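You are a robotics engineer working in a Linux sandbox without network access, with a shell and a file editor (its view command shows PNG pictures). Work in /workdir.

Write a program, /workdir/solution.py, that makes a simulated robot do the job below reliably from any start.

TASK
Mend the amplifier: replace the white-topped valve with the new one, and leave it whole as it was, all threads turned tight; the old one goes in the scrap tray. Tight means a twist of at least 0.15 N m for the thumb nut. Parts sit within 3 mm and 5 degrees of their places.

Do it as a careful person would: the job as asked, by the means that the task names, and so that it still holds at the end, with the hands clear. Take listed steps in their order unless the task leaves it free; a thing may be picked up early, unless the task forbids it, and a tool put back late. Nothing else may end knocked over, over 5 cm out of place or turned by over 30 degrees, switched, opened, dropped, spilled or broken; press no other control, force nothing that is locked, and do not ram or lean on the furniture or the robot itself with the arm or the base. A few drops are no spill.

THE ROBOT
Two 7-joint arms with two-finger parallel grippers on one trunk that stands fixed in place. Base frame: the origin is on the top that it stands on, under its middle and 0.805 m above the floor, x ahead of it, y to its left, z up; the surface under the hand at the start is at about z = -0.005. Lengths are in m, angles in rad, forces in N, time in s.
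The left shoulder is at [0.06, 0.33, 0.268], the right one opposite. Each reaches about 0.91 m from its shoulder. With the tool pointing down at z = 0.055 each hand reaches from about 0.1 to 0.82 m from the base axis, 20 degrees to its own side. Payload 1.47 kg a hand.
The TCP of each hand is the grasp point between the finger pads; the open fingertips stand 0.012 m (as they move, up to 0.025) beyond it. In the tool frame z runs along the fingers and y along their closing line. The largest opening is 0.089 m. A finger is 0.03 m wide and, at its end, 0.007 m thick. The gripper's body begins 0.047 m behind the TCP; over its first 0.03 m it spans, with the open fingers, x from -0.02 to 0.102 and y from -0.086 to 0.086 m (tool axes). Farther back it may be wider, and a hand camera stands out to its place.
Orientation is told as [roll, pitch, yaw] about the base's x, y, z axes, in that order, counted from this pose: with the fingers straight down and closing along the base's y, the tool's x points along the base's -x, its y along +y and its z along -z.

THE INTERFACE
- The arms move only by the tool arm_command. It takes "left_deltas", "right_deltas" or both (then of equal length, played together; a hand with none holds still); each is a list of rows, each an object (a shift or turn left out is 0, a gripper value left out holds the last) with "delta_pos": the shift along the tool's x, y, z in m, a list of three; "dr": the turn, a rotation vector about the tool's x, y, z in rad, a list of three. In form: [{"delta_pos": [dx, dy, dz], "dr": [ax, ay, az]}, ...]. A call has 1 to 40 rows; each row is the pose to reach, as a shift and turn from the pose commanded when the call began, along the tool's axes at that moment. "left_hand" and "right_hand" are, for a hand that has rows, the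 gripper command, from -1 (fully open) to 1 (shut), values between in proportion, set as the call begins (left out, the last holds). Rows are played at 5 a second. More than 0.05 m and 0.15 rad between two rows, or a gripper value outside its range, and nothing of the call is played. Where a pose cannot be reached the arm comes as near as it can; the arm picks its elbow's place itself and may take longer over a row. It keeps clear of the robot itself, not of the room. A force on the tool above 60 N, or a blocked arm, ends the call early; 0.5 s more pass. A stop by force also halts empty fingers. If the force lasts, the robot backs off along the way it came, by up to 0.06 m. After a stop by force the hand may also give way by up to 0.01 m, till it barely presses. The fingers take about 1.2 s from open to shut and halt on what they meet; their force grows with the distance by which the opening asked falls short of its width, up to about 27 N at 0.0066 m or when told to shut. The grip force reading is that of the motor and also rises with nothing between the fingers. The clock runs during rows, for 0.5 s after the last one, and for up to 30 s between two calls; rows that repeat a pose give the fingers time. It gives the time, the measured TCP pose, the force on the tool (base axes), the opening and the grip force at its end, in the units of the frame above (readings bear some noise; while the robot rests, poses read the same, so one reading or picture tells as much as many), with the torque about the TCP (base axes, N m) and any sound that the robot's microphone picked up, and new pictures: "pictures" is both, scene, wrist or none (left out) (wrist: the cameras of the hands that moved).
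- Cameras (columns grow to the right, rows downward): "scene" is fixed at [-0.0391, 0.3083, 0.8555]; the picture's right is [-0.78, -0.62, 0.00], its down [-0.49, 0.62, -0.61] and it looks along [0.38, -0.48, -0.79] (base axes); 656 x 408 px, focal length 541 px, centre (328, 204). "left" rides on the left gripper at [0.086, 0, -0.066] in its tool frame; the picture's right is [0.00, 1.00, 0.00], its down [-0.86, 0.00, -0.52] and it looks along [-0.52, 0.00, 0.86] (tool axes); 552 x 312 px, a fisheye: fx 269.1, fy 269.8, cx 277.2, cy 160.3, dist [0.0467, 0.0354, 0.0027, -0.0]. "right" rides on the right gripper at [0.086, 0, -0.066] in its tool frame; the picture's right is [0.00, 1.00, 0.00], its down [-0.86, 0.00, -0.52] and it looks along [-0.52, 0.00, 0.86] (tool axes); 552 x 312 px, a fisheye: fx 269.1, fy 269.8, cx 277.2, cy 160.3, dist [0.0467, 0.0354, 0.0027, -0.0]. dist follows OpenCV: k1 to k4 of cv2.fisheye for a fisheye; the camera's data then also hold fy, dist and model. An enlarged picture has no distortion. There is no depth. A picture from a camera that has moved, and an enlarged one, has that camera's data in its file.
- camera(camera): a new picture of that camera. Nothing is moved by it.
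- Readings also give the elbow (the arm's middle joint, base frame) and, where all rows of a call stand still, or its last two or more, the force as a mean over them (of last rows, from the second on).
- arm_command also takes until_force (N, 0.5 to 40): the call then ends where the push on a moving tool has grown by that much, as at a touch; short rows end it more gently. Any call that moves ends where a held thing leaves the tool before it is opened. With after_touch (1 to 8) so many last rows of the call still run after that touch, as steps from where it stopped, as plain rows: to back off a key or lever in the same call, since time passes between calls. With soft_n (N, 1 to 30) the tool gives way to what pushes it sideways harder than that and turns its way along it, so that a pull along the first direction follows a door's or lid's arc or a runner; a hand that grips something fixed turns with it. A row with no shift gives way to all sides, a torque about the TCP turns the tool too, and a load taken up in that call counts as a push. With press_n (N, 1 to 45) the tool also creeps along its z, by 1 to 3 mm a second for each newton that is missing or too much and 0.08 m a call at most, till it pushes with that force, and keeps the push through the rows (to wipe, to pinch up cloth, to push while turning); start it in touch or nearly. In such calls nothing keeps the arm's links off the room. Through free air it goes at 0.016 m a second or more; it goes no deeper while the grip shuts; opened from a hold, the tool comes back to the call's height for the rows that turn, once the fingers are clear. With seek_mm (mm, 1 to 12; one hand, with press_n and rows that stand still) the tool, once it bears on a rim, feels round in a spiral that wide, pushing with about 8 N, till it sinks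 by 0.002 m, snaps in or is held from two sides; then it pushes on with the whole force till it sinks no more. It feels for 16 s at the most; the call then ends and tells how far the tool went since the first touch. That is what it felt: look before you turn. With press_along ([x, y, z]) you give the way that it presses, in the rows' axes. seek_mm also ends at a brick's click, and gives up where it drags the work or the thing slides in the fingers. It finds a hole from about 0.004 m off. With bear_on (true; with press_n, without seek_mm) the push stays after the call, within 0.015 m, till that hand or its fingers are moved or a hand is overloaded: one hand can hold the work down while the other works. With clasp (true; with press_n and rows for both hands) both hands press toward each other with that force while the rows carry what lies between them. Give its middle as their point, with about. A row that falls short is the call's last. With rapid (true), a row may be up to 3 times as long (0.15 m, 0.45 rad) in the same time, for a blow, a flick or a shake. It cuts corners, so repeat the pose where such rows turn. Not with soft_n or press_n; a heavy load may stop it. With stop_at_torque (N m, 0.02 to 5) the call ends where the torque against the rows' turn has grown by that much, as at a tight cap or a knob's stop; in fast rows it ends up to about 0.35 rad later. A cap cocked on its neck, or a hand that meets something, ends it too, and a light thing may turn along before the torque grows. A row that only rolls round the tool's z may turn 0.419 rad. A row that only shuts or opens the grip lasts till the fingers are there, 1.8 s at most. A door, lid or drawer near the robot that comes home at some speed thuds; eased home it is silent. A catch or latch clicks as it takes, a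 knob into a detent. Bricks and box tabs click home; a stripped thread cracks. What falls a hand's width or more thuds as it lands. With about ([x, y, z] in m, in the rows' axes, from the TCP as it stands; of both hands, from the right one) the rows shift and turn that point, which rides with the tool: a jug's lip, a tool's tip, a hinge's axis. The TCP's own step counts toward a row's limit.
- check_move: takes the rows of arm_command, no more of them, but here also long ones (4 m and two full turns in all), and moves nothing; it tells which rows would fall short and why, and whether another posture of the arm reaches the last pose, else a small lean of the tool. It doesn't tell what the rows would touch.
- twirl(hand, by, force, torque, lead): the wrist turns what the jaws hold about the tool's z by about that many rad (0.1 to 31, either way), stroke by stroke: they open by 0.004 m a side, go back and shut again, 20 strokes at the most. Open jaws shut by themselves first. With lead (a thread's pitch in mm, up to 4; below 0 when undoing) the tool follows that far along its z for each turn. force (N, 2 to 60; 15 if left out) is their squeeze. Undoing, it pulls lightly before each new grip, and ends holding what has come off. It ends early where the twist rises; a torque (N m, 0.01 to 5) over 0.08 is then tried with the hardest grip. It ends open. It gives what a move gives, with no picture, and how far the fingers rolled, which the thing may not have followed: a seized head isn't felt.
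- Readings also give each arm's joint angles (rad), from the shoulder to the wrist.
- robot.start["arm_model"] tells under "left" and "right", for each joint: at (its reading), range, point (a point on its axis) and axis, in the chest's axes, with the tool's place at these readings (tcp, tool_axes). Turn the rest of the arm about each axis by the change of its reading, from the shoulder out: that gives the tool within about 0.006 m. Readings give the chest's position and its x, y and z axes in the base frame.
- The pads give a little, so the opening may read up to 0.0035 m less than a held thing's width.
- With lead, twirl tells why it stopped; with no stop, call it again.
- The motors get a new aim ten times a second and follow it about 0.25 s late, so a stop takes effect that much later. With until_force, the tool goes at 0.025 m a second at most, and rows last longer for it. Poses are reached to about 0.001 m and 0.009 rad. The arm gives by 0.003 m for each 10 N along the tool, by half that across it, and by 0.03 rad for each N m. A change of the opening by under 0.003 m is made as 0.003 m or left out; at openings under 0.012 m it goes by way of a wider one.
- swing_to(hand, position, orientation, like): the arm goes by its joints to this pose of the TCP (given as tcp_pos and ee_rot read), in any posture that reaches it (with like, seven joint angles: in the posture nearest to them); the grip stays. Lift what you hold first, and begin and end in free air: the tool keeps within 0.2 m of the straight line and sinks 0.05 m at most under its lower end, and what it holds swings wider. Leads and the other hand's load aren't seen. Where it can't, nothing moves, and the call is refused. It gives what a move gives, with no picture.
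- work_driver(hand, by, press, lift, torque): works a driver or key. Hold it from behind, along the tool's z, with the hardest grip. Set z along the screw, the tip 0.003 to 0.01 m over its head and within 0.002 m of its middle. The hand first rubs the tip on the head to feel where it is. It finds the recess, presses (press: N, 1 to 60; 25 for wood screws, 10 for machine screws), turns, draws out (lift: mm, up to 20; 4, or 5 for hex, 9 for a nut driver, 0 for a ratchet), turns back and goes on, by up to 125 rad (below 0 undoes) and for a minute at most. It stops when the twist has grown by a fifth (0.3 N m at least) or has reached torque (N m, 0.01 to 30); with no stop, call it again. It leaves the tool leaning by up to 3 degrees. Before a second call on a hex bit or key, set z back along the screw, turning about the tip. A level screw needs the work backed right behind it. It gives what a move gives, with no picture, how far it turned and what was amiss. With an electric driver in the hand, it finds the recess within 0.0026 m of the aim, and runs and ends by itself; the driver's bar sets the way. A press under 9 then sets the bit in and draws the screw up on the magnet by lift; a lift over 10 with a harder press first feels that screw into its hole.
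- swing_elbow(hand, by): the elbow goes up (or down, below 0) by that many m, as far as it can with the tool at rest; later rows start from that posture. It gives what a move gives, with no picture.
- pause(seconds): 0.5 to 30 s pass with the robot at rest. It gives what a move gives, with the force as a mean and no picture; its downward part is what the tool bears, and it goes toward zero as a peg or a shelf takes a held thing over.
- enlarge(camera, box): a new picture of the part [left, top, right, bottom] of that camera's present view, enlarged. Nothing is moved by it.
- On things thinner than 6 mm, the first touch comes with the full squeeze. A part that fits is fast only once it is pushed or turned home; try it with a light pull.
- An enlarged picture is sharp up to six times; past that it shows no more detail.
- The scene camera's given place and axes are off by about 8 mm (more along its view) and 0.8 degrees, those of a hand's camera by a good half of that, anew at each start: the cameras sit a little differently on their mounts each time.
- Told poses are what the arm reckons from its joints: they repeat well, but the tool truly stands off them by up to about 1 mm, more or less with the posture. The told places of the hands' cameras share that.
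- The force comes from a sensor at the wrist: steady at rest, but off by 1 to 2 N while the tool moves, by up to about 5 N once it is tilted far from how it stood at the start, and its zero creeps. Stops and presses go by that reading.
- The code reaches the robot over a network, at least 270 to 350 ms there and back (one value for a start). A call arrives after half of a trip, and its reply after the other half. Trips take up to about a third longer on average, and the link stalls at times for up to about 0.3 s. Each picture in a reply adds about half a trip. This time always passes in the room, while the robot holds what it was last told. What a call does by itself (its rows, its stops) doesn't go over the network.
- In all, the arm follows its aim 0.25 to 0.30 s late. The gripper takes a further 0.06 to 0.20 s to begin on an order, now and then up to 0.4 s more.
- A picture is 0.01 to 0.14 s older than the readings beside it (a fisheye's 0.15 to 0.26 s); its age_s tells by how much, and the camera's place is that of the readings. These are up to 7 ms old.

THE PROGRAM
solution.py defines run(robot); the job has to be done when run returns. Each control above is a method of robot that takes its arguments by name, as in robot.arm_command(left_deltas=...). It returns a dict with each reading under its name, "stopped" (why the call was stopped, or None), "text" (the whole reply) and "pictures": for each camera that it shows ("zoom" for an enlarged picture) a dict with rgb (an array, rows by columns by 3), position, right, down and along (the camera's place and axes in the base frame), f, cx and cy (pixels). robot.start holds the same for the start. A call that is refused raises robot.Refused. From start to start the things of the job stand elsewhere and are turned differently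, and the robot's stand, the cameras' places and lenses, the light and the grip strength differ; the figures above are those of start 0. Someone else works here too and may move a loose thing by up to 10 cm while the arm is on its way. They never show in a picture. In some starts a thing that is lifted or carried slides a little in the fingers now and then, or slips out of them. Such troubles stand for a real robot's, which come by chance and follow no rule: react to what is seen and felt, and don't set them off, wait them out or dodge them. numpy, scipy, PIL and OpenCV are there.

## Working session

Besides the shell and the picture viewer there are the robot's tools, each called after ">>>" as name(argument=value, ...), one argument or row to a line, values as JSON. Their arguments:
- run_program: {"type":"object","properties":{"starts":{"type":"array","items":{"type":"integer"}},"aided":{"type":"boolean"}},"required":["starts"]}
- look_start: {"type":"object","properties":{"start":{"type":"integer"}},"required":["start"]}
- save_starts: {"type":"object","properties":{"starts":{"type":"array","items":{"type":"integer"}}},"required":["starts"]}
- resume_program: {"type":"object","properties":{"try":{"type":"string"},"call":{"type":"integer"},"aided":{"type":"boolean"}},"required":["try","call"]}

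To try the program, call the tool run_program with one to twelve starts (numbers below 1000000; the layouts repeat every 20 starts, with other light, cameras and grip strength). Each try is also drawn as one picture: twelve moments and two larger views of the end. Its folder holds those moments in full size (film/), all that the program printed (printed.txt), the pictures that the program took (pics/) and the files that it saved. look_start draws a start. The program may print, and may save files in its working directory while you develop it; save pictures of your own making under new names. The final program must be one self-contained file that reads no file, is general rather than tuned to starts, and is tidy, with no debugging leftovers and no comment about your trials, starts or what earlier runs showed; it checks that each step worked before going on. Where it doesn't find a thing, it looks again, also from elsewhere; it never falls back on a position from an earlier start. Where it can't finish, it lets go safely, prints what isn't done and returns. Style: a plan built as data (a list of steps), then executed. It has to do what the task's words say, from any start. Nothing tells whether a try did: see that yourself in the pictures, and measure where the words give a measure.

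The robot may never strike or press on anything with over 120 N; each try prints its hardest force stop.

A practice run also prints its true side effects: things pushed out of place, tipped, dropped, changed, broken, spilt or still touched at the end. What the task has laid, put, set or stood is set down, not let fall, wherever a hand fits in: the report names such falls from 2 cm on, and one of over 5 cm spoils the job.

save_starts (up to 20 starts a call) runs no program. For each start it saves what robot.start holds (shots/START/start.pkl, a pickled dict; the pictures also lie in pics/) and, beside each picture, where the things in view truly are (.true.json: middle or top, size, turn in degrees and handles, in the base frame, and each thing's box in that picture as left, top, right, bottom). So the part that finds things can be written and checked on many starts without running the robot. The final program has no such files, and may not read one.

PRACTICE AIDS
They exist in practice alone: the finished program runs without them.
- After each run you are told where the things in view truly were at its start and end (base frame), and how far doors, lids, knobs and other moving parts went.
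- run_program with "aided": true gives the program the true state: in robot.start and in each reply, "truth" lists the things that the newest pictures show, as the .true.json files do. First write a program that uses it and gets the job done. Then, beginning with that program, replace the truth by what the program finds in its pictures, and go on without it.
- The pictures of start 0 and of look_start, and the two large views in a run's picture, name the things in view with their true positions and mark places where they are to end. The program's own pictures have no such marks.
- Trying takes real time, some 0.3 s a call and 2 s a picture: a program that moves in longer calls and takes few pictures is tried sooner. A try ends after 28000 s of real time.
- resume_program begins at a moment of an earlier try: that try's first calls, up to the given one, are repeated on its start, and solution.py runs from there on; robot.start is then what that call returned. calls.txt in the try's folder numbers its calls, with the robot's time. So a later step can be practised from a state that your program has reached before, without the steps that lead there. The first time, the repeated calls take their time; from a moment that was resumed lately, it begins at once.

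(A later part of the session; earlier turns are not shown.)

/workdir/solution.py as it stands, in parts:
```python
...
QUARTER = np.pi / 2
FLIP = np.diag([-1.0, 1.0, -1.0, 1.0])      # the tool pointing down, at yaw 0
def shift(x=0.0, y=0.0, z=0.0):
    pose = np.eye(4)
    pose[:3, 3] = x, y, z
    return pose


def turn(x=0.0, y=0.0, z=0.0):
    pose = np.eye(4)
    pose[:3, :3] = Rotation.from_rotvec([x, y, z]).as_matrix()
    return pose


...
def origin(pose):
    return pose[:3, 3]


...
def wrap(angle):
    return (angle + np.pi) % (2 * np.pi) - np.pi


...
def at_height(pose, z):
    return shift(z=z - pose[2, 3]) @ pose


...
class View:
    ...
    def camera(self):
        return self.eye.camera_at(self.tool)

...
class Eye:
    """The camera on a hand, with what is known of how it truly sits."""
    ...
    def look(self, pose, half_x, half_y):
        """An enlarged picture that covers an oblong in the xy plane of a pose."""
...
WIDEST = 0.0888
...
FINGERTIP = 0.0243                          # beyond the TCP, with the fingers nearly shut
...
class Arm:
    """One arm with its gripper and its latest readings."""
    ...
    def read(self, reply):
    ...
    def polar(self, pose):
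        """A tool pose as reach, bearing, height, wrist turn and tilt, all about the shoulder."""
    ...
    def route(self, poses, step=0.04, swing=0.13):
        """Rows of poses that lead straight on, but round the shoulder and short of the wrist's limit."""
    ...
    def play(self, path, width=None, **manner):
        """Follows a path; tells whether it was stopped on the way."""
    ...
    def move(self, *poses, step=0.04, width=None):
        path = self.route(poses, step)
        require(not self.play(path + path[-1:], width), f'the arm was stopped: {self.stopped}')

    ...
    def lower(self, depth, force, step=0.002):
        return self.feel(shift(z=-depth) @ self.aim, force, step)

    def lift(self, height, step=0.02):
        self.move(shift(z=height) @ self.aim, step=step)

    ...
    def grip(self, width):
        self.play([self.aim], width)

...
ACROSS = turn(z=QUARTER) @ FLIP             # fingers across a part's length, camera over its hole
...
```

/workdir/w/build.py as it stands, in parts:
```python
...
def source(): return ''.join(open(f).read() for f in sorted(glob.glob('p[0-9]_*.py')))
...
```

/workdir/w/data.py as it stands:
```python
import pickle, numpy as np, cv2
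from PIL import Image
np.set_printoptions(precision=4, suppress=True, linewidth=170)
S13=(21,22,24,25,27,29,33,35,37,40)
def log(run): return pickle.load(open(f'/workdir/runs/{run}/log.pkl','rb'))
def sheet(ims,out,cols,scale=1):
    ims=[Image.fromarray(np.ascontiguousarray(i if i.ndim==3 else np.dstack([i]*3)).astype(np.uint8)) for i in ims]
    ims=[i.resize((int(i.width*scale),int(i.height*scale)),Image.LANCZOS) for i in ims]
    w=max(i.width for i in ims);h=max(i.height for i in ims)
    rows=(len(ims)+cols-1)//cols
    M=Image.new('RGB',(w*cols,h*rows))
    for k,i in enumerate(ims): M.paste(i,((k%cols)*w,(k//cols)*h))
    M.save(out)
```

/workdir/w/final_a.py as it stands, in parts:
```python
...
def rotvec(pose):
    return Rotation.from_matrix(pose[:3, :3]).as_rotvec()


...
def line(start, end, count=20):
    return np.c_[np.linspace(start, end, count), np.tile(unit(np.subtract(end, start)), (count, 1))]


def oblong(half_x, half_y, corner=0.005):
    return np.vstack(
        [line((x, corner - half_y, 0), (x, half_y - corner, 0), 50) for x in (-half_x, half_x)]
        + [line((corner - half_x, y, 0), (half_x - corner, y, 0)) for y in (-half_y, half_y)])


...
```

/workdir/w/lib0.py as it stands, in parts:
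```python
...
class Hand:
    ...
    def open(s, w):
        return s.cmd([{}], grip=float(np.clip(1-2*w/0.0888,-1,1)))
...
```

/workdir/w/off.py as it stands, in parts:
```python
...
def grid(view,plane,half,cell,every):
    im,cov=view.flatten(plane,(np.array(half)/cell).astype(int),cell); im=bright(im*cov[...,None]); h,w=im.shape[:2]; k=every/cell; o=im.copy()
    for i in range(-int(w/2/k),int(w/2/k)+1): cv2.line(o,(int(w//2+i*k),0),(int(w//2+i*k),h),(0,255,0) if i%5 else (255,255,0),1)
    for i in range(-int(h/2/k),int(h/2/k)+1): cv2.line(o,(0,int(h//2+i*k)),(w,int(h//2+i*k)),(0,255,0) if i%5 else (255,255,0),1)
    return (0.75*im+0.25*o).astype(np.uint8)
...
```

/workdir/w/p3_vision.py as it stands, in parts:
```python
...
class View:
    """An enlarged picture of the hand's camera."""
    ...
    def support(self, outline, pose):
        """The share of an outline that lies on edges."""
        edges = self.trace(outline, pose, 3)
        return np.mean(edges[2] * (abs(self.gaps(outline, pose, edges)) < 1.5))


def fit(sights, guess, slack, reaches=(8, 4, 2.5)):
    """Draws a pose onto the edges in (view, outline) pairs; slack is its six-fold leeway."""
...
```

View /workdir/w/a.png

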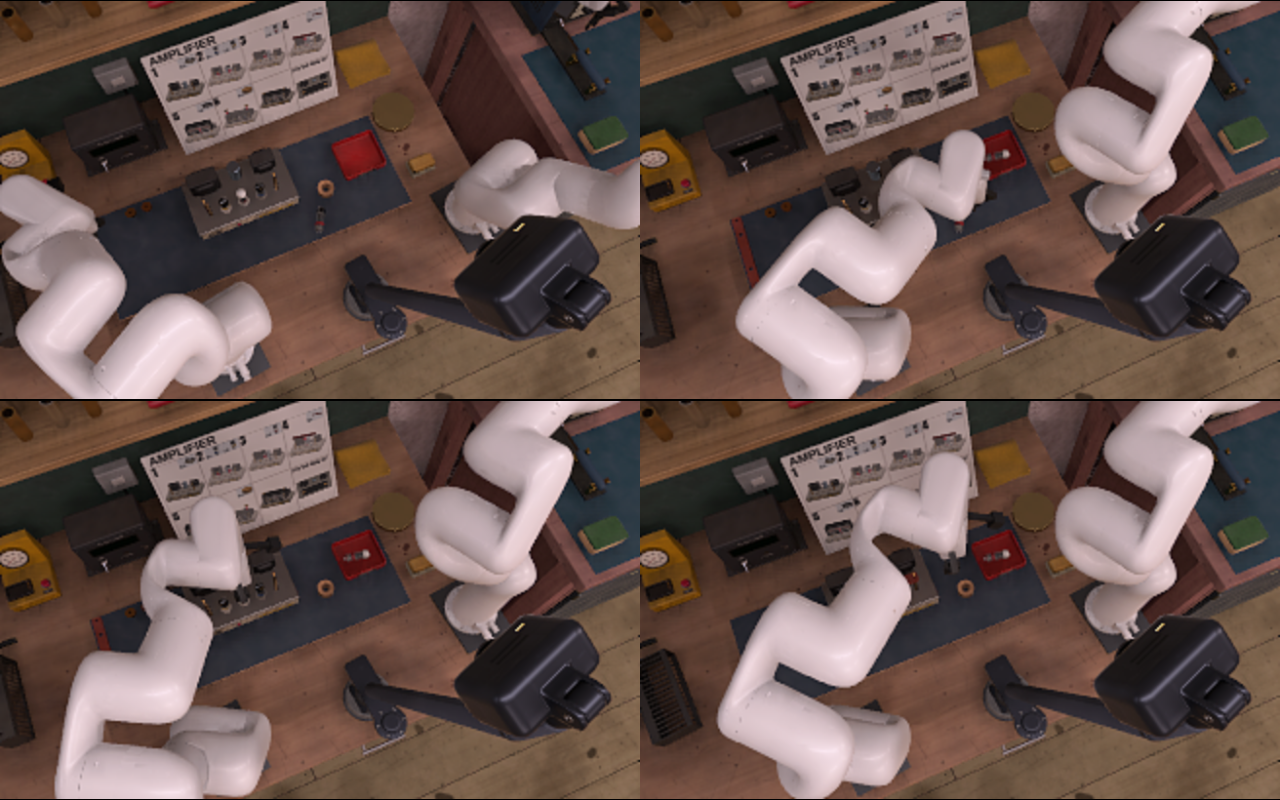

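```bash
cd /workdir && cat w/dev.py | head -120; for f in runs/0[23]*/notes.txt; do grep -B2 "left the tool" $f | grep -B1 "left the tool" | grep -A1 "w 0.05[34]" | cut -c1-75,135-230 | sed "s|^|$(echo $f | cut -c6-17) |"; done | head -40
```

```text
# ======== development harness
import pickle, time, traceback, base64
np.set_printoptions(precision=4, suppress=True, linewidth=200)
_N = [0]; _LOG = []; _OUT = open(OUTDIR + 'notes.txt', 'w'); _CLOCK = [0]
def note(*a):
    print(f'[{_N[0]} {_CLOCK[0]}]', *[round(float(x), 4) if isinstance(x, (float, np.floating)) else x for x in a], file=_OUT, flush=True)
def track(arm, goal, manner):
    known = ('clock', 'left_', 'right_', 'chest', 'left joints allow', 'right joints allow', 'stops so far')
    extra = [l[:230] for l in arm.text.split('\n') if not l.startswith(known)]
    note('   .', arm.side[0], origin(arm.tool), 'e', ((origin(arm.tool) - origin(goal)) * 1000).round(1), (rotvec(arm.tool @ inv(goal)) * 1000).round(), 'w', arm.width, 'F', arm.force, 'T', arm.torque,
         'q', np.round(_LOG[-1][2].get(arm.side + '_joint angles'), 1), {k: v for k, v in manner.items() if 'hand' not in k} or '', extra or '')
_OV = [0]
def overlay(sights, pose):
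    for view, outline in sights:
        im = np.clip(255 * (view.rgb / 255) ** 0.7, 0, 255).astype(np.uint8)[..., ::-1].copy()
        for u in view.project(apply(pose, outline[:, :3])):
            if np.abs(u).max() < 2000: cv2.circle(im, tuple(np.round(u).astype(int).tolist()), 1, (0, 255, 0), -1)
        _OV[0] += 1
        cv2.putText(im, f'{_N[0]}', (5, 25), 0, 0.8, (0, 255, 255), 2)
        cv2.imwrite(OUTDIR + f'ov_{_N[0]:04d}_{_OV[0]:03d}.jpg', im)
def _state(job):
    d = {k: v for k, v in vars(job).items() if k not in ('robot', 'arm', 'helper', 'eye', 'parts', 'load')}
    return dict(job=d, parts={n: p.lying for n, p in job.parts.items()}, flags={n: (p.lost, p.breadth) for n, p in job.parts.items()}, eye=(job.eye.error, job.eye.sag), aims=(job.arm.aim, job.helper.aim), call=_N[0], start=_START[0])
_STATES = {}; _START = [None]; _GO = [RESUME is None]
def checkpoint(job, number, aim):
    if not _GO[0]:
        if aim != RESUME[0]: return False
        _GO[0] = True; s = pickle.loads(base64.b64decode(RESUME[1]))
        vars(job).update(s['job']); job.eye.error, job.eye.sag = s['eye']; job.arm.aim, job.helper.aim = s['aims']
        for n, p in s['parts'].items(): job.parts[n].lying = p
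        for n, p in s.get('flags', {}).items(): job.parts[n].lost, job.parts[n].breadth = p
        if s.get('lost'):
            job.arm.aim = job.arm.tool; p = job.parts[s['lost']]; p.lying, p.lost = job.arm.tool @ inv(ACROSS), True; job.recover()
    if number in SKIP: return False
    _STATES[aim] = pickle.loads(pickle.dumps(_state(job))); pickle.dump(_STATES, open(OUTDIR + 'states.pkl', 'wb'))
    note('=====', aim)
    if STOP and aim in STOP: raise SystemExit
    return True
class _Rec:
    def __init__(s, robot):
        s._r = robot; s._t = time.time() + BUDGET; s.start = dict(robot.start); s.Refused = robot.Refused
        if RESUME:
            old = pickle.loads(base64.b64decode(RESUME[1])); _N[0] = old['call']; _START[0] = old['start']
            s.start['arm_model'] = old['start']['arm_model']; s.start.setdefault('chest position', old['start']['chest position'])
            s.start['pictures'] = {'left': dict(old['start']['lens'], rgb=np.zeros((312, 552, 3)))}
            if 'left_tcp_pos' not in s.start: s.start.update({k: v for k, v in s.pause(seconds=0.5).items() if k != 'pictures'})
        else:
            _START[0] = {'arm_model': s.start['arm_model'], 'chest position': s.start['chest position'], 'lens': {k: v for k, v in s.start['pictures']['left'].items() if k != 'rgb'}}
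        _LOG.append(('start', {}, s._slim(s.start)))
    def _slim(s, r):
        r = dict(r); r['pictures'] = {c: {k: v for k, v in p.items() if k != 'rgb'} for c, p in (r.get('pictures') or {}).items()}; r['n'] = _N[0]; return r
    def __getattr__(s, name):
        def call(**kw):
            if _N[0] > 2500 or time.time() > s._t: raise SystemError('budget')
            r = getattr(s._r, name)(**kw); _N[0] += 1; _CLOCK[0] = r.get('clock', _CLOCK[0])
            _LOG.append((name, {k: v for k, v in kw.items() if 'deltas' not in k}, s._slim(r)))
            return r
        return call
_run = run
def run(robot):
    global RESUME
    t = time.time()
    if RESUME: RESUME = RESUME[min(RESUME, key=lambda c: abs(c - robot.start['clock']))]
    try: _run(_Rec(robot))
    except SystemExit: pass
    except Exception: print(traceback.format_exc()[-900:]); note(traceback.format_exc())
    pickle.dump(_LOG, open(OUTDIR + 'log.pkl', 'wb')); print('calls', _N[0], 'clock', _CLOCK[0], 'wall', round(time.time() - t), 'cpu', round(time.process_time()))

# ---- test drops: DROP = {part name: [which carried travel]}, LEAVE: do not recover
_travel = Job.travel; _DROPPED = {}
class _Left(Exception): pass
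def _report(job, name):
    r = job.eye.robot.camera(camera='left')
    key = {'cage': 'valve cage', 'bar': 'keeper', 'old valve': 'white', 'new valve': 'new valve'}.get(name, 'nut')
    for t in r.get('truth') or []:
        if key in t['name']: note('DROP', name, 'amp frame', apply(inv(job.amp), t['centre']).round(3), t.get('yaw'), 'tilt', t.get('tilt'), t.get('foot_top_z'))
def _dropping(job, pose, width=None):
    part = job.load
    if part and apart(pose, job.arm.aim) > 0.05:
        _DROPPED[part.name] = _DROPPED.get(part.name, 0) + 1
        seed = int(abs(job.eye.error[0]) * 1e9) % 100003 + SALT
        plan = DROP[seed % len(DROP)] if DROP else {}
        if plan.get(part.name) == _DROPPED[part.name]:
            rng = np.random.default_rng(seed + len(part.name))
            height = job.free_z(job.arm.aim, pose)
            up, over = [shift(z=max(0, height - end[2, 3])) @ end for end in (job.arm.aim, pose)]
            path = job.arm.route([up, over], 0.01, 0.05); share = rng.uniform(*SHARE); share = share if apart(pose, job.amp) > 0.12 else 1 - share
            job.arm.play(path[:1 + int(share * len(path))]); job.arm.grip(WIDEST); job.eye.robot.pause(seconds=2)
            note('DROP', part.name, 'share', share, 'at', origin(inv(job.amp) @ job.arm.tool).round(3))
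            here = job.arm.aim; job.arm.lift(0.07); _report(job, part.name)
            if LEAVE: raise _Left
            job.arm.move(shift(z=0.03) @ here); job.arm.grip(0)
            raise Setback('test drop')
    _travel(job, pose, width)
Job.travel = _dropping
_attempt = attempt
def attempt(robot, aim, *actions):
    try: return _attempt(robot, aim, *actions)
    except _Left:
        job = actions[-1].args[0]; job.load.lying = job.amp @ job.load.parking; job.load = None; job.take_stock = lambda: None
        return True
032_start190 [447 969.6]    . l [0.3258 0.7337 0.1083] e [1.9 0.  1.2] [ 3.  7. -2.] w 0-0.4  2.2  0.1  0.8 -1.1] {'until_force': 12} 
032_start190 [448 971.3]    . l [0.3266 0.7229 0.2621] e [-13.4 558.3   0.5] [   7.    7q [-0.5  0.  -0.4  1.9 -0.   1.2 -1. ]  ['stopped in row 5 (left hand): the held thing left the 
033_start229 [456 924.6]    . l [0.2876 0.652  0.0885] e [-2.  -0.3  1.5] [-0. -2.  7.]  -0.8  2.5 -0.   0.7 -0.9]  
033_start229 [457 927.0]    . l [0.2875 0.653  0.1142] e [-2.1  0.7  2.2] [ 4. -4.  5.] .8  2.5 -0.1  0.7 -0.8] {'until_force': 12} ['stopped in row 5 (left hand): the held thing left 
```

```bash
cd /workdir && python3 - <<'E'
import json,glob,numpy as np,cv2
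ims=[]
for run,c in (('037_start304',(0.372,0.68,0.03)),('037_start303',(0.392,0.761,0.03))):
    sel=[]
    for f in sorted(glob.glob(f'runs/{run}/pics/*_zoom.json')):
        if int(f[-13:-10])<440: continue
        j=json.load(open(f)); p=np.array(j['position']); d=np.array(c)-p
        u=j['cx']+j['f']*d@j['right']/(d@j['along']); v=j['cy']+j['f']*d@j['down']/(d@j['along'])
        im=cv2.imread(f[:-4]+'png')
        if d@j['along']>0 and 0<u<im.shape[1] and 0<v<im.shape[0]: sel.append((f,im))
    print([s[0][-13:-10] for s in sel][:12],sel[0][1].shape)
    for f,im in (sel[:3] if '304' in run else sel[1:4]):
        im=(255*(im/255.)**0.6).astype(np.uint8); c_=np.zeros((560,560,3),np.uint8); c_[:min(560,im.shape[0]),:im.shape[1]]=im[:560,:560]; cv2.putText(c_,f[-13:-10],(5,20),0,0.7,(0,255,255),2); ims.append(c_)
cv2.imwrite('w/a.png',np.vstack([np.hstack(ims[i:i+3]) for i in range(0,len(ims),3)]))
E
```

```text
['453', '462', '464', '466', '468', '470', '487', '490', '497', '499', '501', '503'] (552, 552, 3)
['444', '466', '467', '468', '470', '472', '473', '474', '477', '479', '491', '496'] (552, 552, 3)
```

View /workdir/w/a.png

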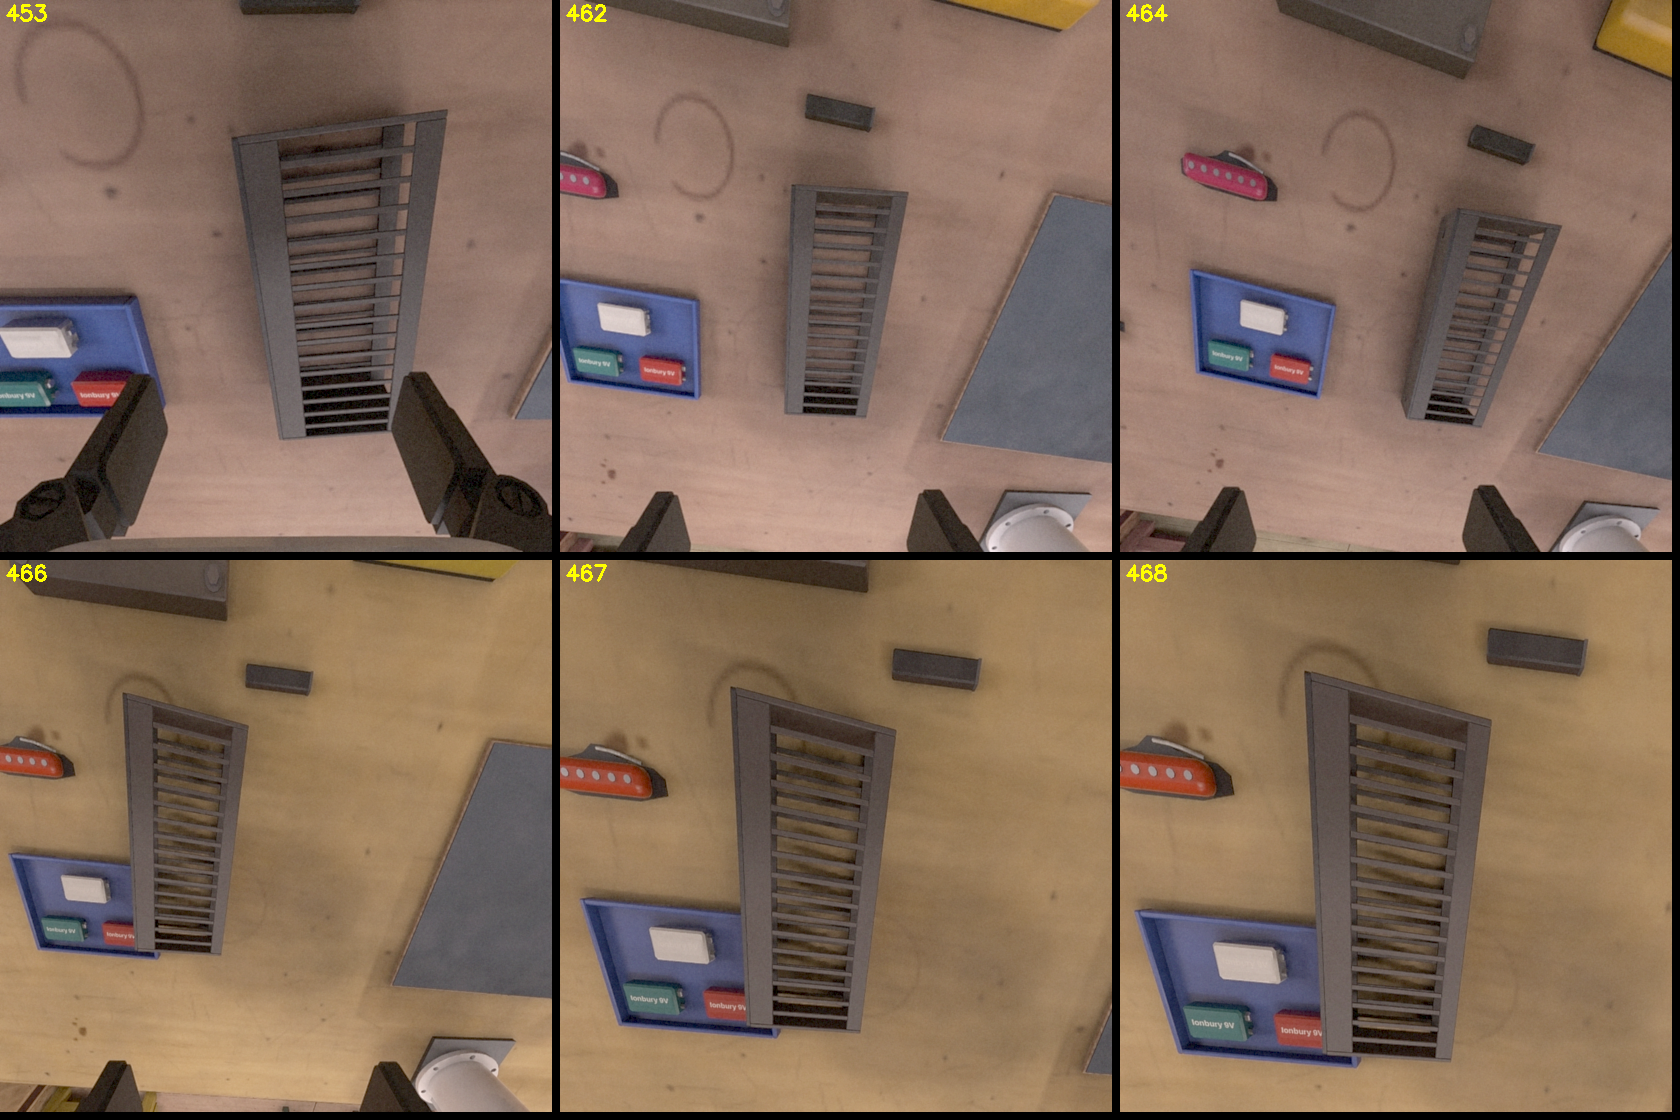

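```bash
cd /workdir/w && cat > probe1.py <<'E'

import pickle, base64
np.set_printoptions(precision=4, suppress=True, linewidth=200)
def cage_truth(robot, cam='scene'):
    r = robot.camera(camera=cam)
    for t in r.get('truth') or []:
        if t['name'] == 'valve cage': return t
def run(robot):
    old = pickle.loads(base64.b64decode(OLD))
    robot.start['arm_model'] = old['arm_model']; robot.start.setdefault('chest position', old['chest position'])
    robot.start.update({k: v for k, v in robot.pause(seconds=0.5).items() if k != 'pictures'})
    robot.start['pictures'] = robot.camera(camera='left')['pictures']
    arm = Arm(robot, 'left'); eye = Eye(robot, arm)
    t = cage_truth(robot); print(t, origin(arm.tool))
    c = t['centre']; pose = shift(c[0], c[1], c[2] + 0.045 + 0.042) @ turn(z=np.radians(t['yaw']) + QUARTER) @ ACROSS
    if abs(arm.polar(pose)[3]) > 1.6: pose = pose @ turn(z=np.pi)
    path = arm.route([at_height(pose, 0.2), at_height(pose, 0.142)])
    for i in range(0, len(path), 4):
        arm.play(path[i:i + 4]); t = cage_truth(robot) or cage_truth(robot, 'left')
        print(origin(arm.tool), arm.force, t and (t['centre'], t.get('tilt')), [l for l in arm.text.split('\n') if 'sound' in l or 'heard' in l])
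    arm.move(at_height(pose, 0.25)); robot.pause(seconds=2)
    t = cage_truth(robot, 'left'); print(t)
    if t['centre'][2] > 0.03:
        arm.move(shift(0, 0.06, 0) @ at_height(pose, 0.2), shift(0, 0.06, 0) @ at_height(pose, 0.095), width=0)
        arm.move(shift(0, -0.02, 0) @ at_height(pose, 0.095), step=0.01); arm.lift(0.15)
        t = cage_truth(robot, 'left'); print('pushed', t)
    c = t['centre']; frame = shift(c[0], c[1], c[2] + 0.027) @ turn(z=wrap(2 * np.radians(t['yaw'])) / 2)
    for x in (0.0, -0.06):
        tool = frame @ shift(x, 0, 0.07) @ turn(z=np.pi) @ FLIP
        arm.move(at_height(tool, 0.2), tool, width=WIDEST); eye.look(frame, 0.1, 0.05); eye.look(frame @ shift(x + 0.06), 0.04, 0.04)
    for yaw in (QUARTER,):
        tool = frame @ shift(0, 0, 0.07) @ turn(z=yaw) @ FLIP
        arm.move(tool); eye.look(frame, 0.1, 0.05); print('wrist', arm.polar(tool)[3])
        arm.grip(0.05)
        for x in np.arange(0.090, 0.064, -0.002):
            tool = frame @ shift(-(x + arm.width / 2 + 0.0035), 0, FINGERTIP + 0.006) @ turn(z=yaw) @ FLIP
            if x > 0.089: arm.move(shift(z=0.03) @ tool)
            arm.move(tool); hit = arm.lower(0.026, 2, step=0.001)
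            print(round(x, 3), hit, (origin(inv(frame) @ arm.tool) - [0, 0, FINGERTIP]) * 1000, arm.force)
            if abs(x - 0.086) < 0.001: robot.camera(camera='left')
            arm.move(tool)
    arm.lift(0.1)
E
cat > mk.py <<'E'
import sys,pickle,base64,build
st=pickle.load(open('/workdir/runs/036_start260/states.pkl','rb')); old=list(st.values())[0]['start']
src=''.join(l for l in build.source().splitlines(True) if not l.rstrip().endswith('#D'))
open('/workdir/solution.py','w').write(src+f'\nOLD = {base64.b64encode(pickle.dumps(old)).decode()!r}\n'+open(sys.argv[1]).read())
E
python3 mk.py probe1.py && python3 -c "
import json; d=json.load(open('/workdir/shots/4/pics/000_scene.true.json')); print([t for t in (d if isinstance(d,list) else d['things']) if 'cage' in t['name']])"
```

```text
[{'name': 'valve cage', 'centre': [0.329, 0.146, 0.091], 'size': [0.194, 0.054, 0.091], 'yaw': -96.0, 'tilt': 0, 'foot_top_z': [0.045, 0.136], 'box': [267, 282, 382, 408]}]
```

>>> resume_program(
  try="037_start304",
  call=397,
  aided=true,
)

```text
start 304: the program ran to its end; ended at 955 s after 67 calls; force stops 0; side effects: none; picture: runs/038_start304/film.png
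truly, at the start (base frame, m): valve cage middle [0.329, 0.145, 0.091], turned -96.0 degrees; new valve middle [0.211, 0.003, 0.013], turned 55.0 degrees; thumb nut middle [0.337, 0.227, 0.144], turned -72.0 degrees; thumb nut middle [0.32, 0.064, 0.143], turned 22.0 degrees; scrap tray top [0.311, -0.159, 0.006], turned -96.0 degrees; fret file middle [0.567, 0.052, 0.481], turned -89.0 degrees; guitar slide middle [0.606, 0.237, 0.503], turned -97.0 degrees; guitar slide middle [0.612, 0.294, 0.503], turned -94.0 degrees; guitar slide middle [0.616, 0.357, 0.503], turned -93.0 degrees; amplifier middle [0.358, 0.142, 0.075], turned -96.0 degrees; amplifier leaflet middle [0.58, -0.001, 0.137], turned -95.0 degrees; guitar slide middle [0.678, 0.349, 0.503], turned -98.0 degrees; amplifier board middle [0.313, 0.137, 0.008], turned -96.0 degrees; bench tuner switch middle [0.564, 0.397, 0.038], turned to -0.0 degrees (shut 0.0, open 50.0); scrap tray middle [0.311, -0.159, 0.015], turned -96.0 degrees; open wax tin middle [0.376, -0.302, 0.003], turned -96.0 degrees
truly, at the end (base frame, m): keeper bar middle [0.329, 0.145, 0.117], turned -96.0 degrees; valve cage middle [0.373, 0.679, 0.02], turned -1.0 degrees; preamp valve middle [0.334, 0.189, 0.075], turned -96.0 degrees; mains valve middle [0.324, 0.102, 0.079], turned -96.0 degrees; new valve middle [0.328, 0.146, 0.082], turned 175.0 degrees; thumb nut middle [0.445, 0.394, 0.009], turned 75.0 degrees; thumb nut middle [0.441, 0.355, 0.009], turned 105.0 degrees; white-topped valve middle [0.31, -0.156, 0.017], turned 163.0 degrees; scrap tray top [0.311, -0.159, 0.006], turned -96.0 degrees; nine-volt battery middle [0.307, 0.865, 0.006], turned -96.0 degrees; nine-volt battery middle [0.36, 0.895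, 0.006], turned -96.0 degrees; battery tray middle [0.334, 0.899, 0.001], turned -96.0 degrees; nut blank middle [0.523, 0.688, -0.001], turned -96.0 degrees; nine-volt battery middle [0.314, 0.935, 0.006], turned -96.0 degrees; single-coil pickup middle [0.473, 0.924, 0.003], turned -96.0 degrees; battery tester test button middle [0.603, 0.54, 0.035], slid to -0.0 (shut 0.0, open 0.004)
truly, parts that move: bench tuner switch turns from 0 (shut) to 50 (open) degrees: -0 at the start, -0 to -0 on the way, -0 at the end; battery tester test button slides from 0 (shut) to 4 (open) mm: -0 at the start, -0 to -0 on the way, -0 at the end; cloths drawer slides from 0 (shut) to 336 (open) mm: 0 at the start, 0 to 0 on the way, 0 at the end; height gauge switch turns from 0 (shut) to 50 (open) degrees: -0 at the start, -0 to -0 on the way, -0 at the end; height gauge slider slides from 0 (shut) to 58 (open) mm: 0 at the start, 0 to 0 on the way, 0 at the end
{'name': 'valve cage', 'centre': [0.379, 0.714, 0.039], 'size': [0.194, 0.054, 0.091], 'yaw': -6.0, 'tilt': 0, 'foot_top_z': [-0.007, 0.084]} [0.3286 0.1462 0.2016]
[0.3416 0.2946 0.2013] [-0.6 -0.2  0. ] ([0.379, 0.714, 0.039], 0) []
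[0.3553 0.4394 0.2004] [-0.5  0.1  0. ] ([0.379, 0.714, 0.039], 0) []
[0.3694 0.5962 0.1992] [-0.7  0.5  0.1] ([0.379, 0.714, 0.039], 0) []
[0.3801 0.7136 0.1705] [-0.7  0.3  0.4] ([0.379, 0.714, 0.039], 0) []
[0.3802 0.7127 0.1407] [-0.8  0.   0.1] ([0.372, 0.679, 0.026], 83) []
{'name': 'valve cage', 'centre': [0.372, 0.68, 0.02], 'size': [0.194, 0.054, 0.091], 'yaw': -1.0, 'tilt': 90, 'foot_top_z': [-0.007, 0.047]}
wrist -2.4310039642251495
0.09 True [-117.6065   -0.6526   -5.8   ] [-2.3  0.  -0.2]
0.088 True [-115.826     0.4786   -1.9   ] [-0.9  0.  -0.1]
0.086 True [-114.9069   -0.6055   -2.3   ] [-2.4 -0.2  0. ]
0.084 True [-111.9248    0.4467   -1.8   ] [-1.   0.1  0.6]
0.082 True [-110.9128   -0.2357   -2.1   ] [-0.7  0.2  0.2]
0.08 True [-108.0219    0.3148   -2.    ] [-0.6  0.   0.5]
0.078 True [-106.4135   -0.1572  -10.    ] [-0.8  0.1  0.6]
0.076 True [-105.7083   -0.4449   -4.1   ] [-1.4  0.   0.1]
0.074 True [-101.3282    0.7317   -2.    ] [-0.7  0.   0.9]
0.072 True [-100.4161    0.0475   -2.1   ] [-1.4  0.1  0.7]
0.07 True [-98.7146  -0.0228  -2.    ] [-0.8 -0.3  0.7]
0.068 True [-96.3185   0.219   -1.7   ] [-0.4  0.   0.3]
0.066 True [-94.9995  -0.8581  -9.9   ] [-0.8  0.   0.1]
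```

```bash
cd /workdir && ls runs/038_start304/pics | grep png | tr '\n' ' ' | tail -c 600; python3 - <<'E'
import json,glob,numpy as np,cv2
fs=sorted(glob.glob('runs/038_start304/pics/*_zoom.png'))[-5:]+sorted(glob.glob('runs/038_start304/pics/*_left.png'))[-1:]
ims=[]
for f in fs:
    im=cv2.imread(f); im=(255*(im/255.)**0.6).astype(np.uint8); c=np.zeros((552,552,3),np.uint8); c[:min(552,im.shape[0]),:im.shape[1]]=im[:552,:552]; cv2.putText(c,f[-12:-4],(5,20),0,0.7,(0,255,255),2); ims.append(c)
cv2.imwrite('w/a.png',np.vstack([np.hstack(ims[i:i+3]) for i in range(0,len(ims),3)]))
E
```

```text
452_left.png 453_scene.png 455_scene.png 457_scene.png 459_scene.png 461_scene.png 463_scene.png 466_left.png 468_zoom.png 469_zoom.png 471_zoom.png 472_zoom.png 474_zoom.png 485_left.png 
```

View /workdir/w/a.png

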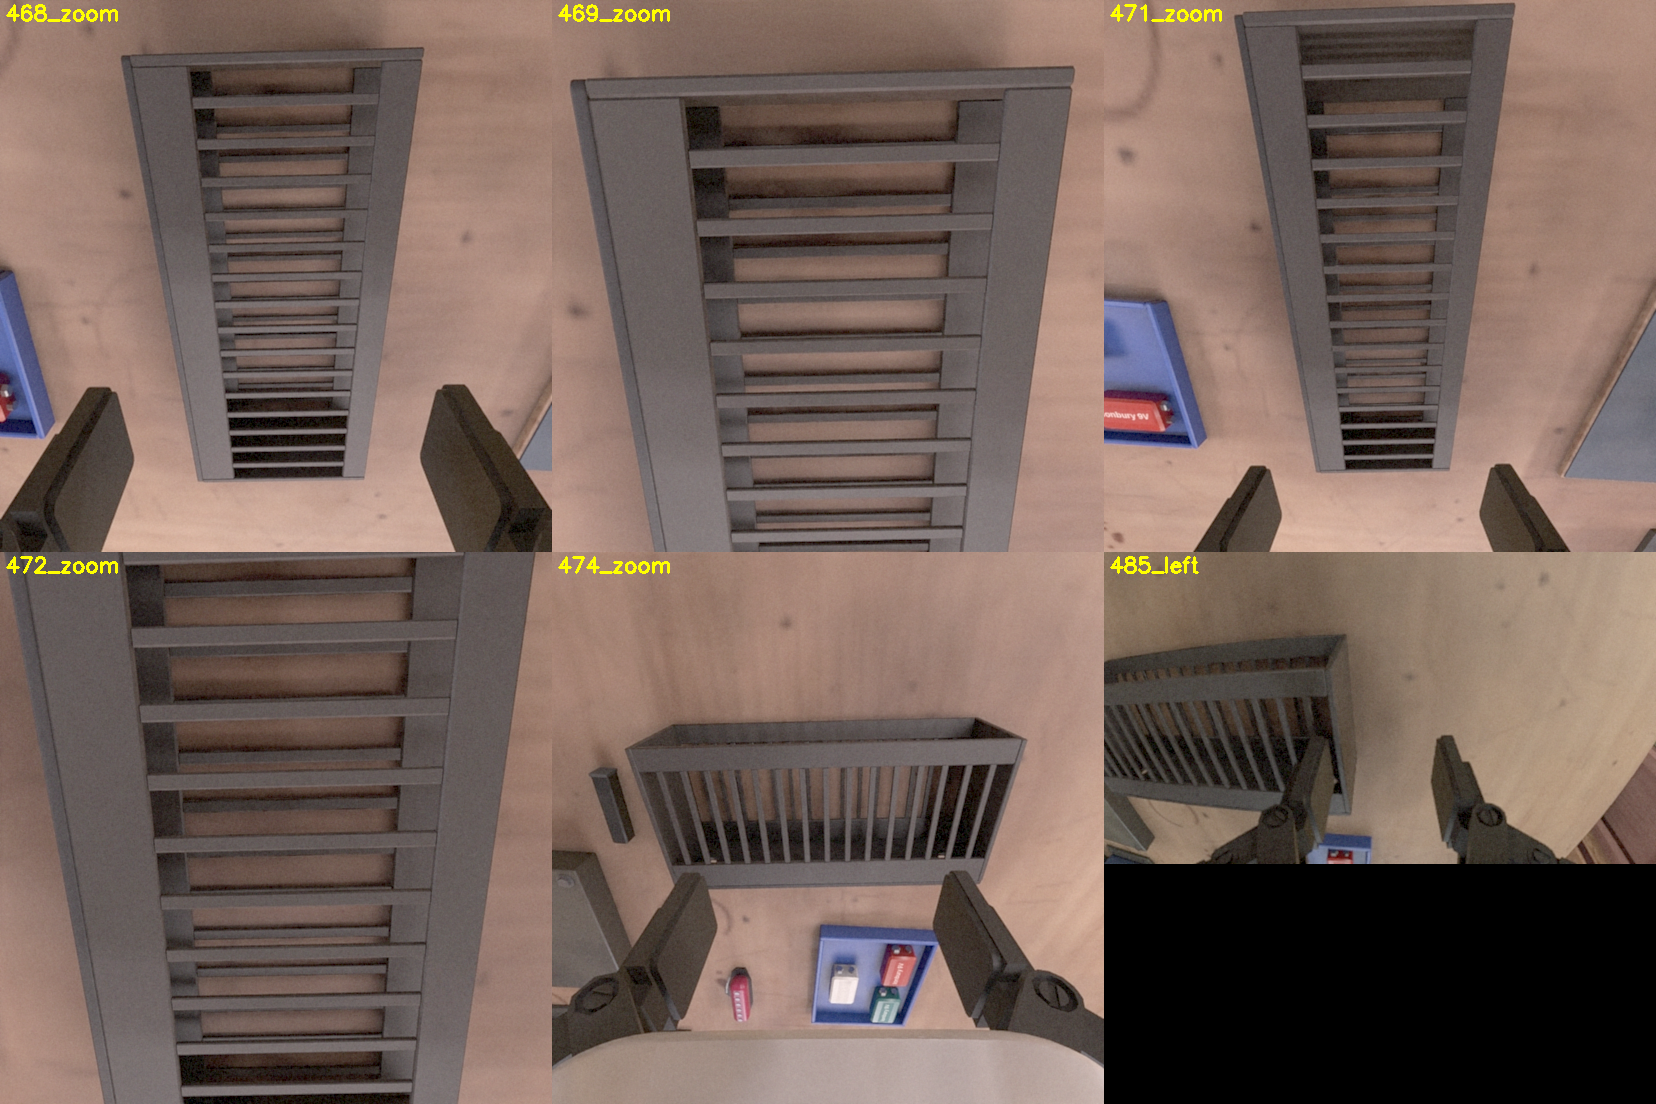

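```bash
cd /workdir && cat w/off.py w/ed.py; sed -n 1,30p w/t_col.py
```

```text
"""offline access to a run: M = module, views by call number"""
import sys,os,pickle,types,numpy as np,cv2
sys.path.insert(0,'/workdir/w')
from data import sheet
import build
from PIL import Image
os.makedirs('/tmp/o',exist_ok=True); os.system('rm -f /tmp/o/*')
M=types.ModuleType('M'); sys.modules['M']=M; exec(compile(build.dev(outdir='/tmp/o/'),'dev','exec'),M.__dict__)
globals().update({k:v for k,v in vars(M).items() if not k.startswith('__')})
class Run:
    def __init__(s,name):
        s.name=name; s.dir=f'/workdir/runs/{name}/'; s.log=pickle.load(open(s.dir+'log.pkl','rb')); s.states=pickle.load(open(s.dir+'states.pkl','rb'))
        s.by={r['n']:(n,k,r) for n,k,r in s.log}; s.n0=s.log[0][2]['n']
        last=list(s.states.values())[-1]; s.eye=Eye.__new__(Eye); s.eye.error,s.eye.sag=last['eye']; s.amp=last['job']['amp']
        s.zooms=[r['n'] for n,k,r in s.log if n=='enlarge']
        s.files=dict(zip(s.zooms,sorted([f for f in os.listdir(s.dir+'pics') if f.endswith('zoom.png')],key=lambda f:int(f.split('_')[0]))[-len(s.zooms):]))
    def view(s,n):
        M._N[0]=n
        return View(s.eye,dict(s.by[n][2]['pictures']['zoom'],rgb=np.array(Image.open(s.dir+'pics/'+s.files[n]).convert('RGB'))))
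    def step(s,aim):
        ks=list(s.states); a=s.states[aim]['call']; i=ks.index(aim); b=s.states[ks[i+1]]['call'] if i+1<len(ks) else 1e9
        return [n for n in s.zooms if a<n<=b]
    def truth(s,n,name): return [t for t in s.by[n][2].get('truth') or [] if name in t['name']]
def bright(im): return np.clip(255*(np.asarray(im,float)/255)**0.65,0,255).astype(np.uint8)
def grid(view,plane,half,cell,every):
    im,cov=view.flatten(plane,(np.array(half)/cell).astype(int),cell); im=bright(im*cov[...,None]); h,w=im.shape[:2]; k=every/cell; o=im.copy()
    for i in range(-int(w/2/k),int(w/2/k)+1): cv2.line(o,(int(w//2+i*k),0),(int(w//2+i*k),h),(0,255,0) if i%5 else (255,255,0),1)
    for i in range(-int(h/2/k),int(h/2/k)+1): cv2.line(o,(0,int(h//2+i*k)),(w,int(h//2+i*k)),(0,255,0) if i%5 else (255,255,0),1)
    return (0.75*im+0.25*o).astype(np.uint8)
def ovs(d='/tmp/o/',sel=None):
    return [cv2.imread(d+f)[...,::-1] for f in sorted(os.listdir(d)) if f.startswith('ov_') and (sel is None or sel(int(f[3:7])))]
def sub(f,a,b):
    s=open(f).read(); assert s.count(a)==1,(f,a,s.count(a)); open(f,'w').write(s.replace(a,b))
def between(f,a,b,new):
    s=open(f).read(); i=s.index(a); j=s.index(b,i); open(f,'w').write(s[:i]+new+s[j:])
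P1,P2,P3,P4,P5=['/workdir/w/'+x for x in ('p1_base.py','p2_parts.py','p3_vision.py','p4_arm.py','p5_job.py')]
from t_box import *
def learned(r):
    m=re.search(r'\[(\d+) [\d.]+\] see \(0.011',open(r.dir+'notes.txt').read()); v=r.view(int(m.group(1)))
    return v.colour(r.amp@shift(0,0.02,BAR_TOP),0.008), v.colour(r.amp@shift(-0.03,-0.1,CHASSIS_TOP),0.008)
def hs(rgb):
    h=cv2.cvtColor(np.float32(rgb).reshape(-1,1,3),cv2.COLOR_RGB2HSV).reshape(np.shape(rgb)); return (h[...,0]+180)%360-180,h[...,1]
def tinted(rgb,c):
    h,s=hs(cv2.GaussianBlur(rgb,(0,0),1)); H,S=hs(c)
    return (abs(h-H)<8)&(s>0.55*S)
if __name__=='__main__':
    ims=[];seen=set()
    for r,n,z,red in cases():
        if r.name in seen and n!=236: continue
        seen.add(r.name); c,w=learned(r)
        t=[t for k in z for t in r.truth(k,'keeper')][0]
        out=[]
        for k in z[1:]:
            v=r.view(k); p=shift(*t['centre'])@turn(z=np.radians(t['yaw']))
            col=np.median(sample(v.rgb,v.project(apply(p,[(x,0,0.004) for x in (-0.02,-0.015,-0.01,0.01,0.015,0.02)]))[None])[0],0)
            out.append('%d/%.2f'%hs(col))
        wood=r.view(z[0]).colour(r.amp@shift(-0.18,-0.03,BENCH),0.015)
        print(r.name[-3:],'bar %d/%.2f'%hs(c),'white %d/%.2f'%hs(w),'wood %d/%.2f'%hs(wood),out)
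        for k in (z[2],z[3]):
            v=r.view(k); im=bright(v.rgb); m=tinted(v.rgb,c).astype(np.uint8)
            cv2.drawContours(im,cv2.findContours(m,cv2.RETR_EXTERNAL,cv2.CHAIN_APPROX_NONE)[0],-1,(0,255,0),2); ims.append(im)
    sheet(ims,'/tmp/a.png',6,0.44)
```

```bash
cd /workdir/w && cat > t_fall.py <<'E'
from off import *
import json,glob
def raw(f,eye=None):
    if eye is None: eye=Eye.__new__(Eye); eye.error,eye.sag=np.zeros(6),np.zeros(2)
    return View(eye,dict(json.load(open(f[:-3]+'json')),rgb=np.array(Image.open(f).convert('RGB'))))
if __name__=='__main__':
    vs=[raw(f) for f in sorted(glob.glob('/workdir/runs/038_start304/pics/*_zoom.png'))]
    def edges(p):
        hx,x0,x1,pitch,w=p
        return np.vstack([oblong(hx,0.097)]+[line((x0+0.003,k*pitch+s*w,0),(x1-0.003,k*pitch+s*w,0),6) for k in range(-7,8) for s in (-1,1)]+[line((x,-7.5*pitch,0),(x,7.5*pitch,0),16) for x in (x0,x1)])
    p=np.array([0.0455,-0.0335,0.0255,0.012,0.0015]); pose=shift(0.372,0.68,0.047)@turn(z=QUARTER)
    pose=fit([(v,oblong(0.0455,0.097)) for v in vs],pose,[0.01,0.01,0.01,0.05,0.05,0.05],(12,8,4,2.5)); print(origin(pose),rotvec(pose))
    ims=[]
    for v in (vs[0],vs[2],vs[4]):
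        q=fit([(v,oblong(0.0455,0.097))],pose,[0.01,0.01,0.01,0.05,0.05,0.05]); ims.append(grid(v,q,(0.06,0.11),0.0002,0.006)); print(origin(q),v.support(edges(p),q))
    cv2.imwrite('a.png',np.hstack(ims)[...,::-1])
E
python3 t_fall.py
```

```text
[0.3729 0.6799 0.035 ] [-0.0093  0.0003  1.5705]
[0.3729 0.6795 0.0358] 0.92084175
[0.3729 0.6802 0.0358] 0.93087363
[0.3728 0.6779 0.0359] 0.9427145
```

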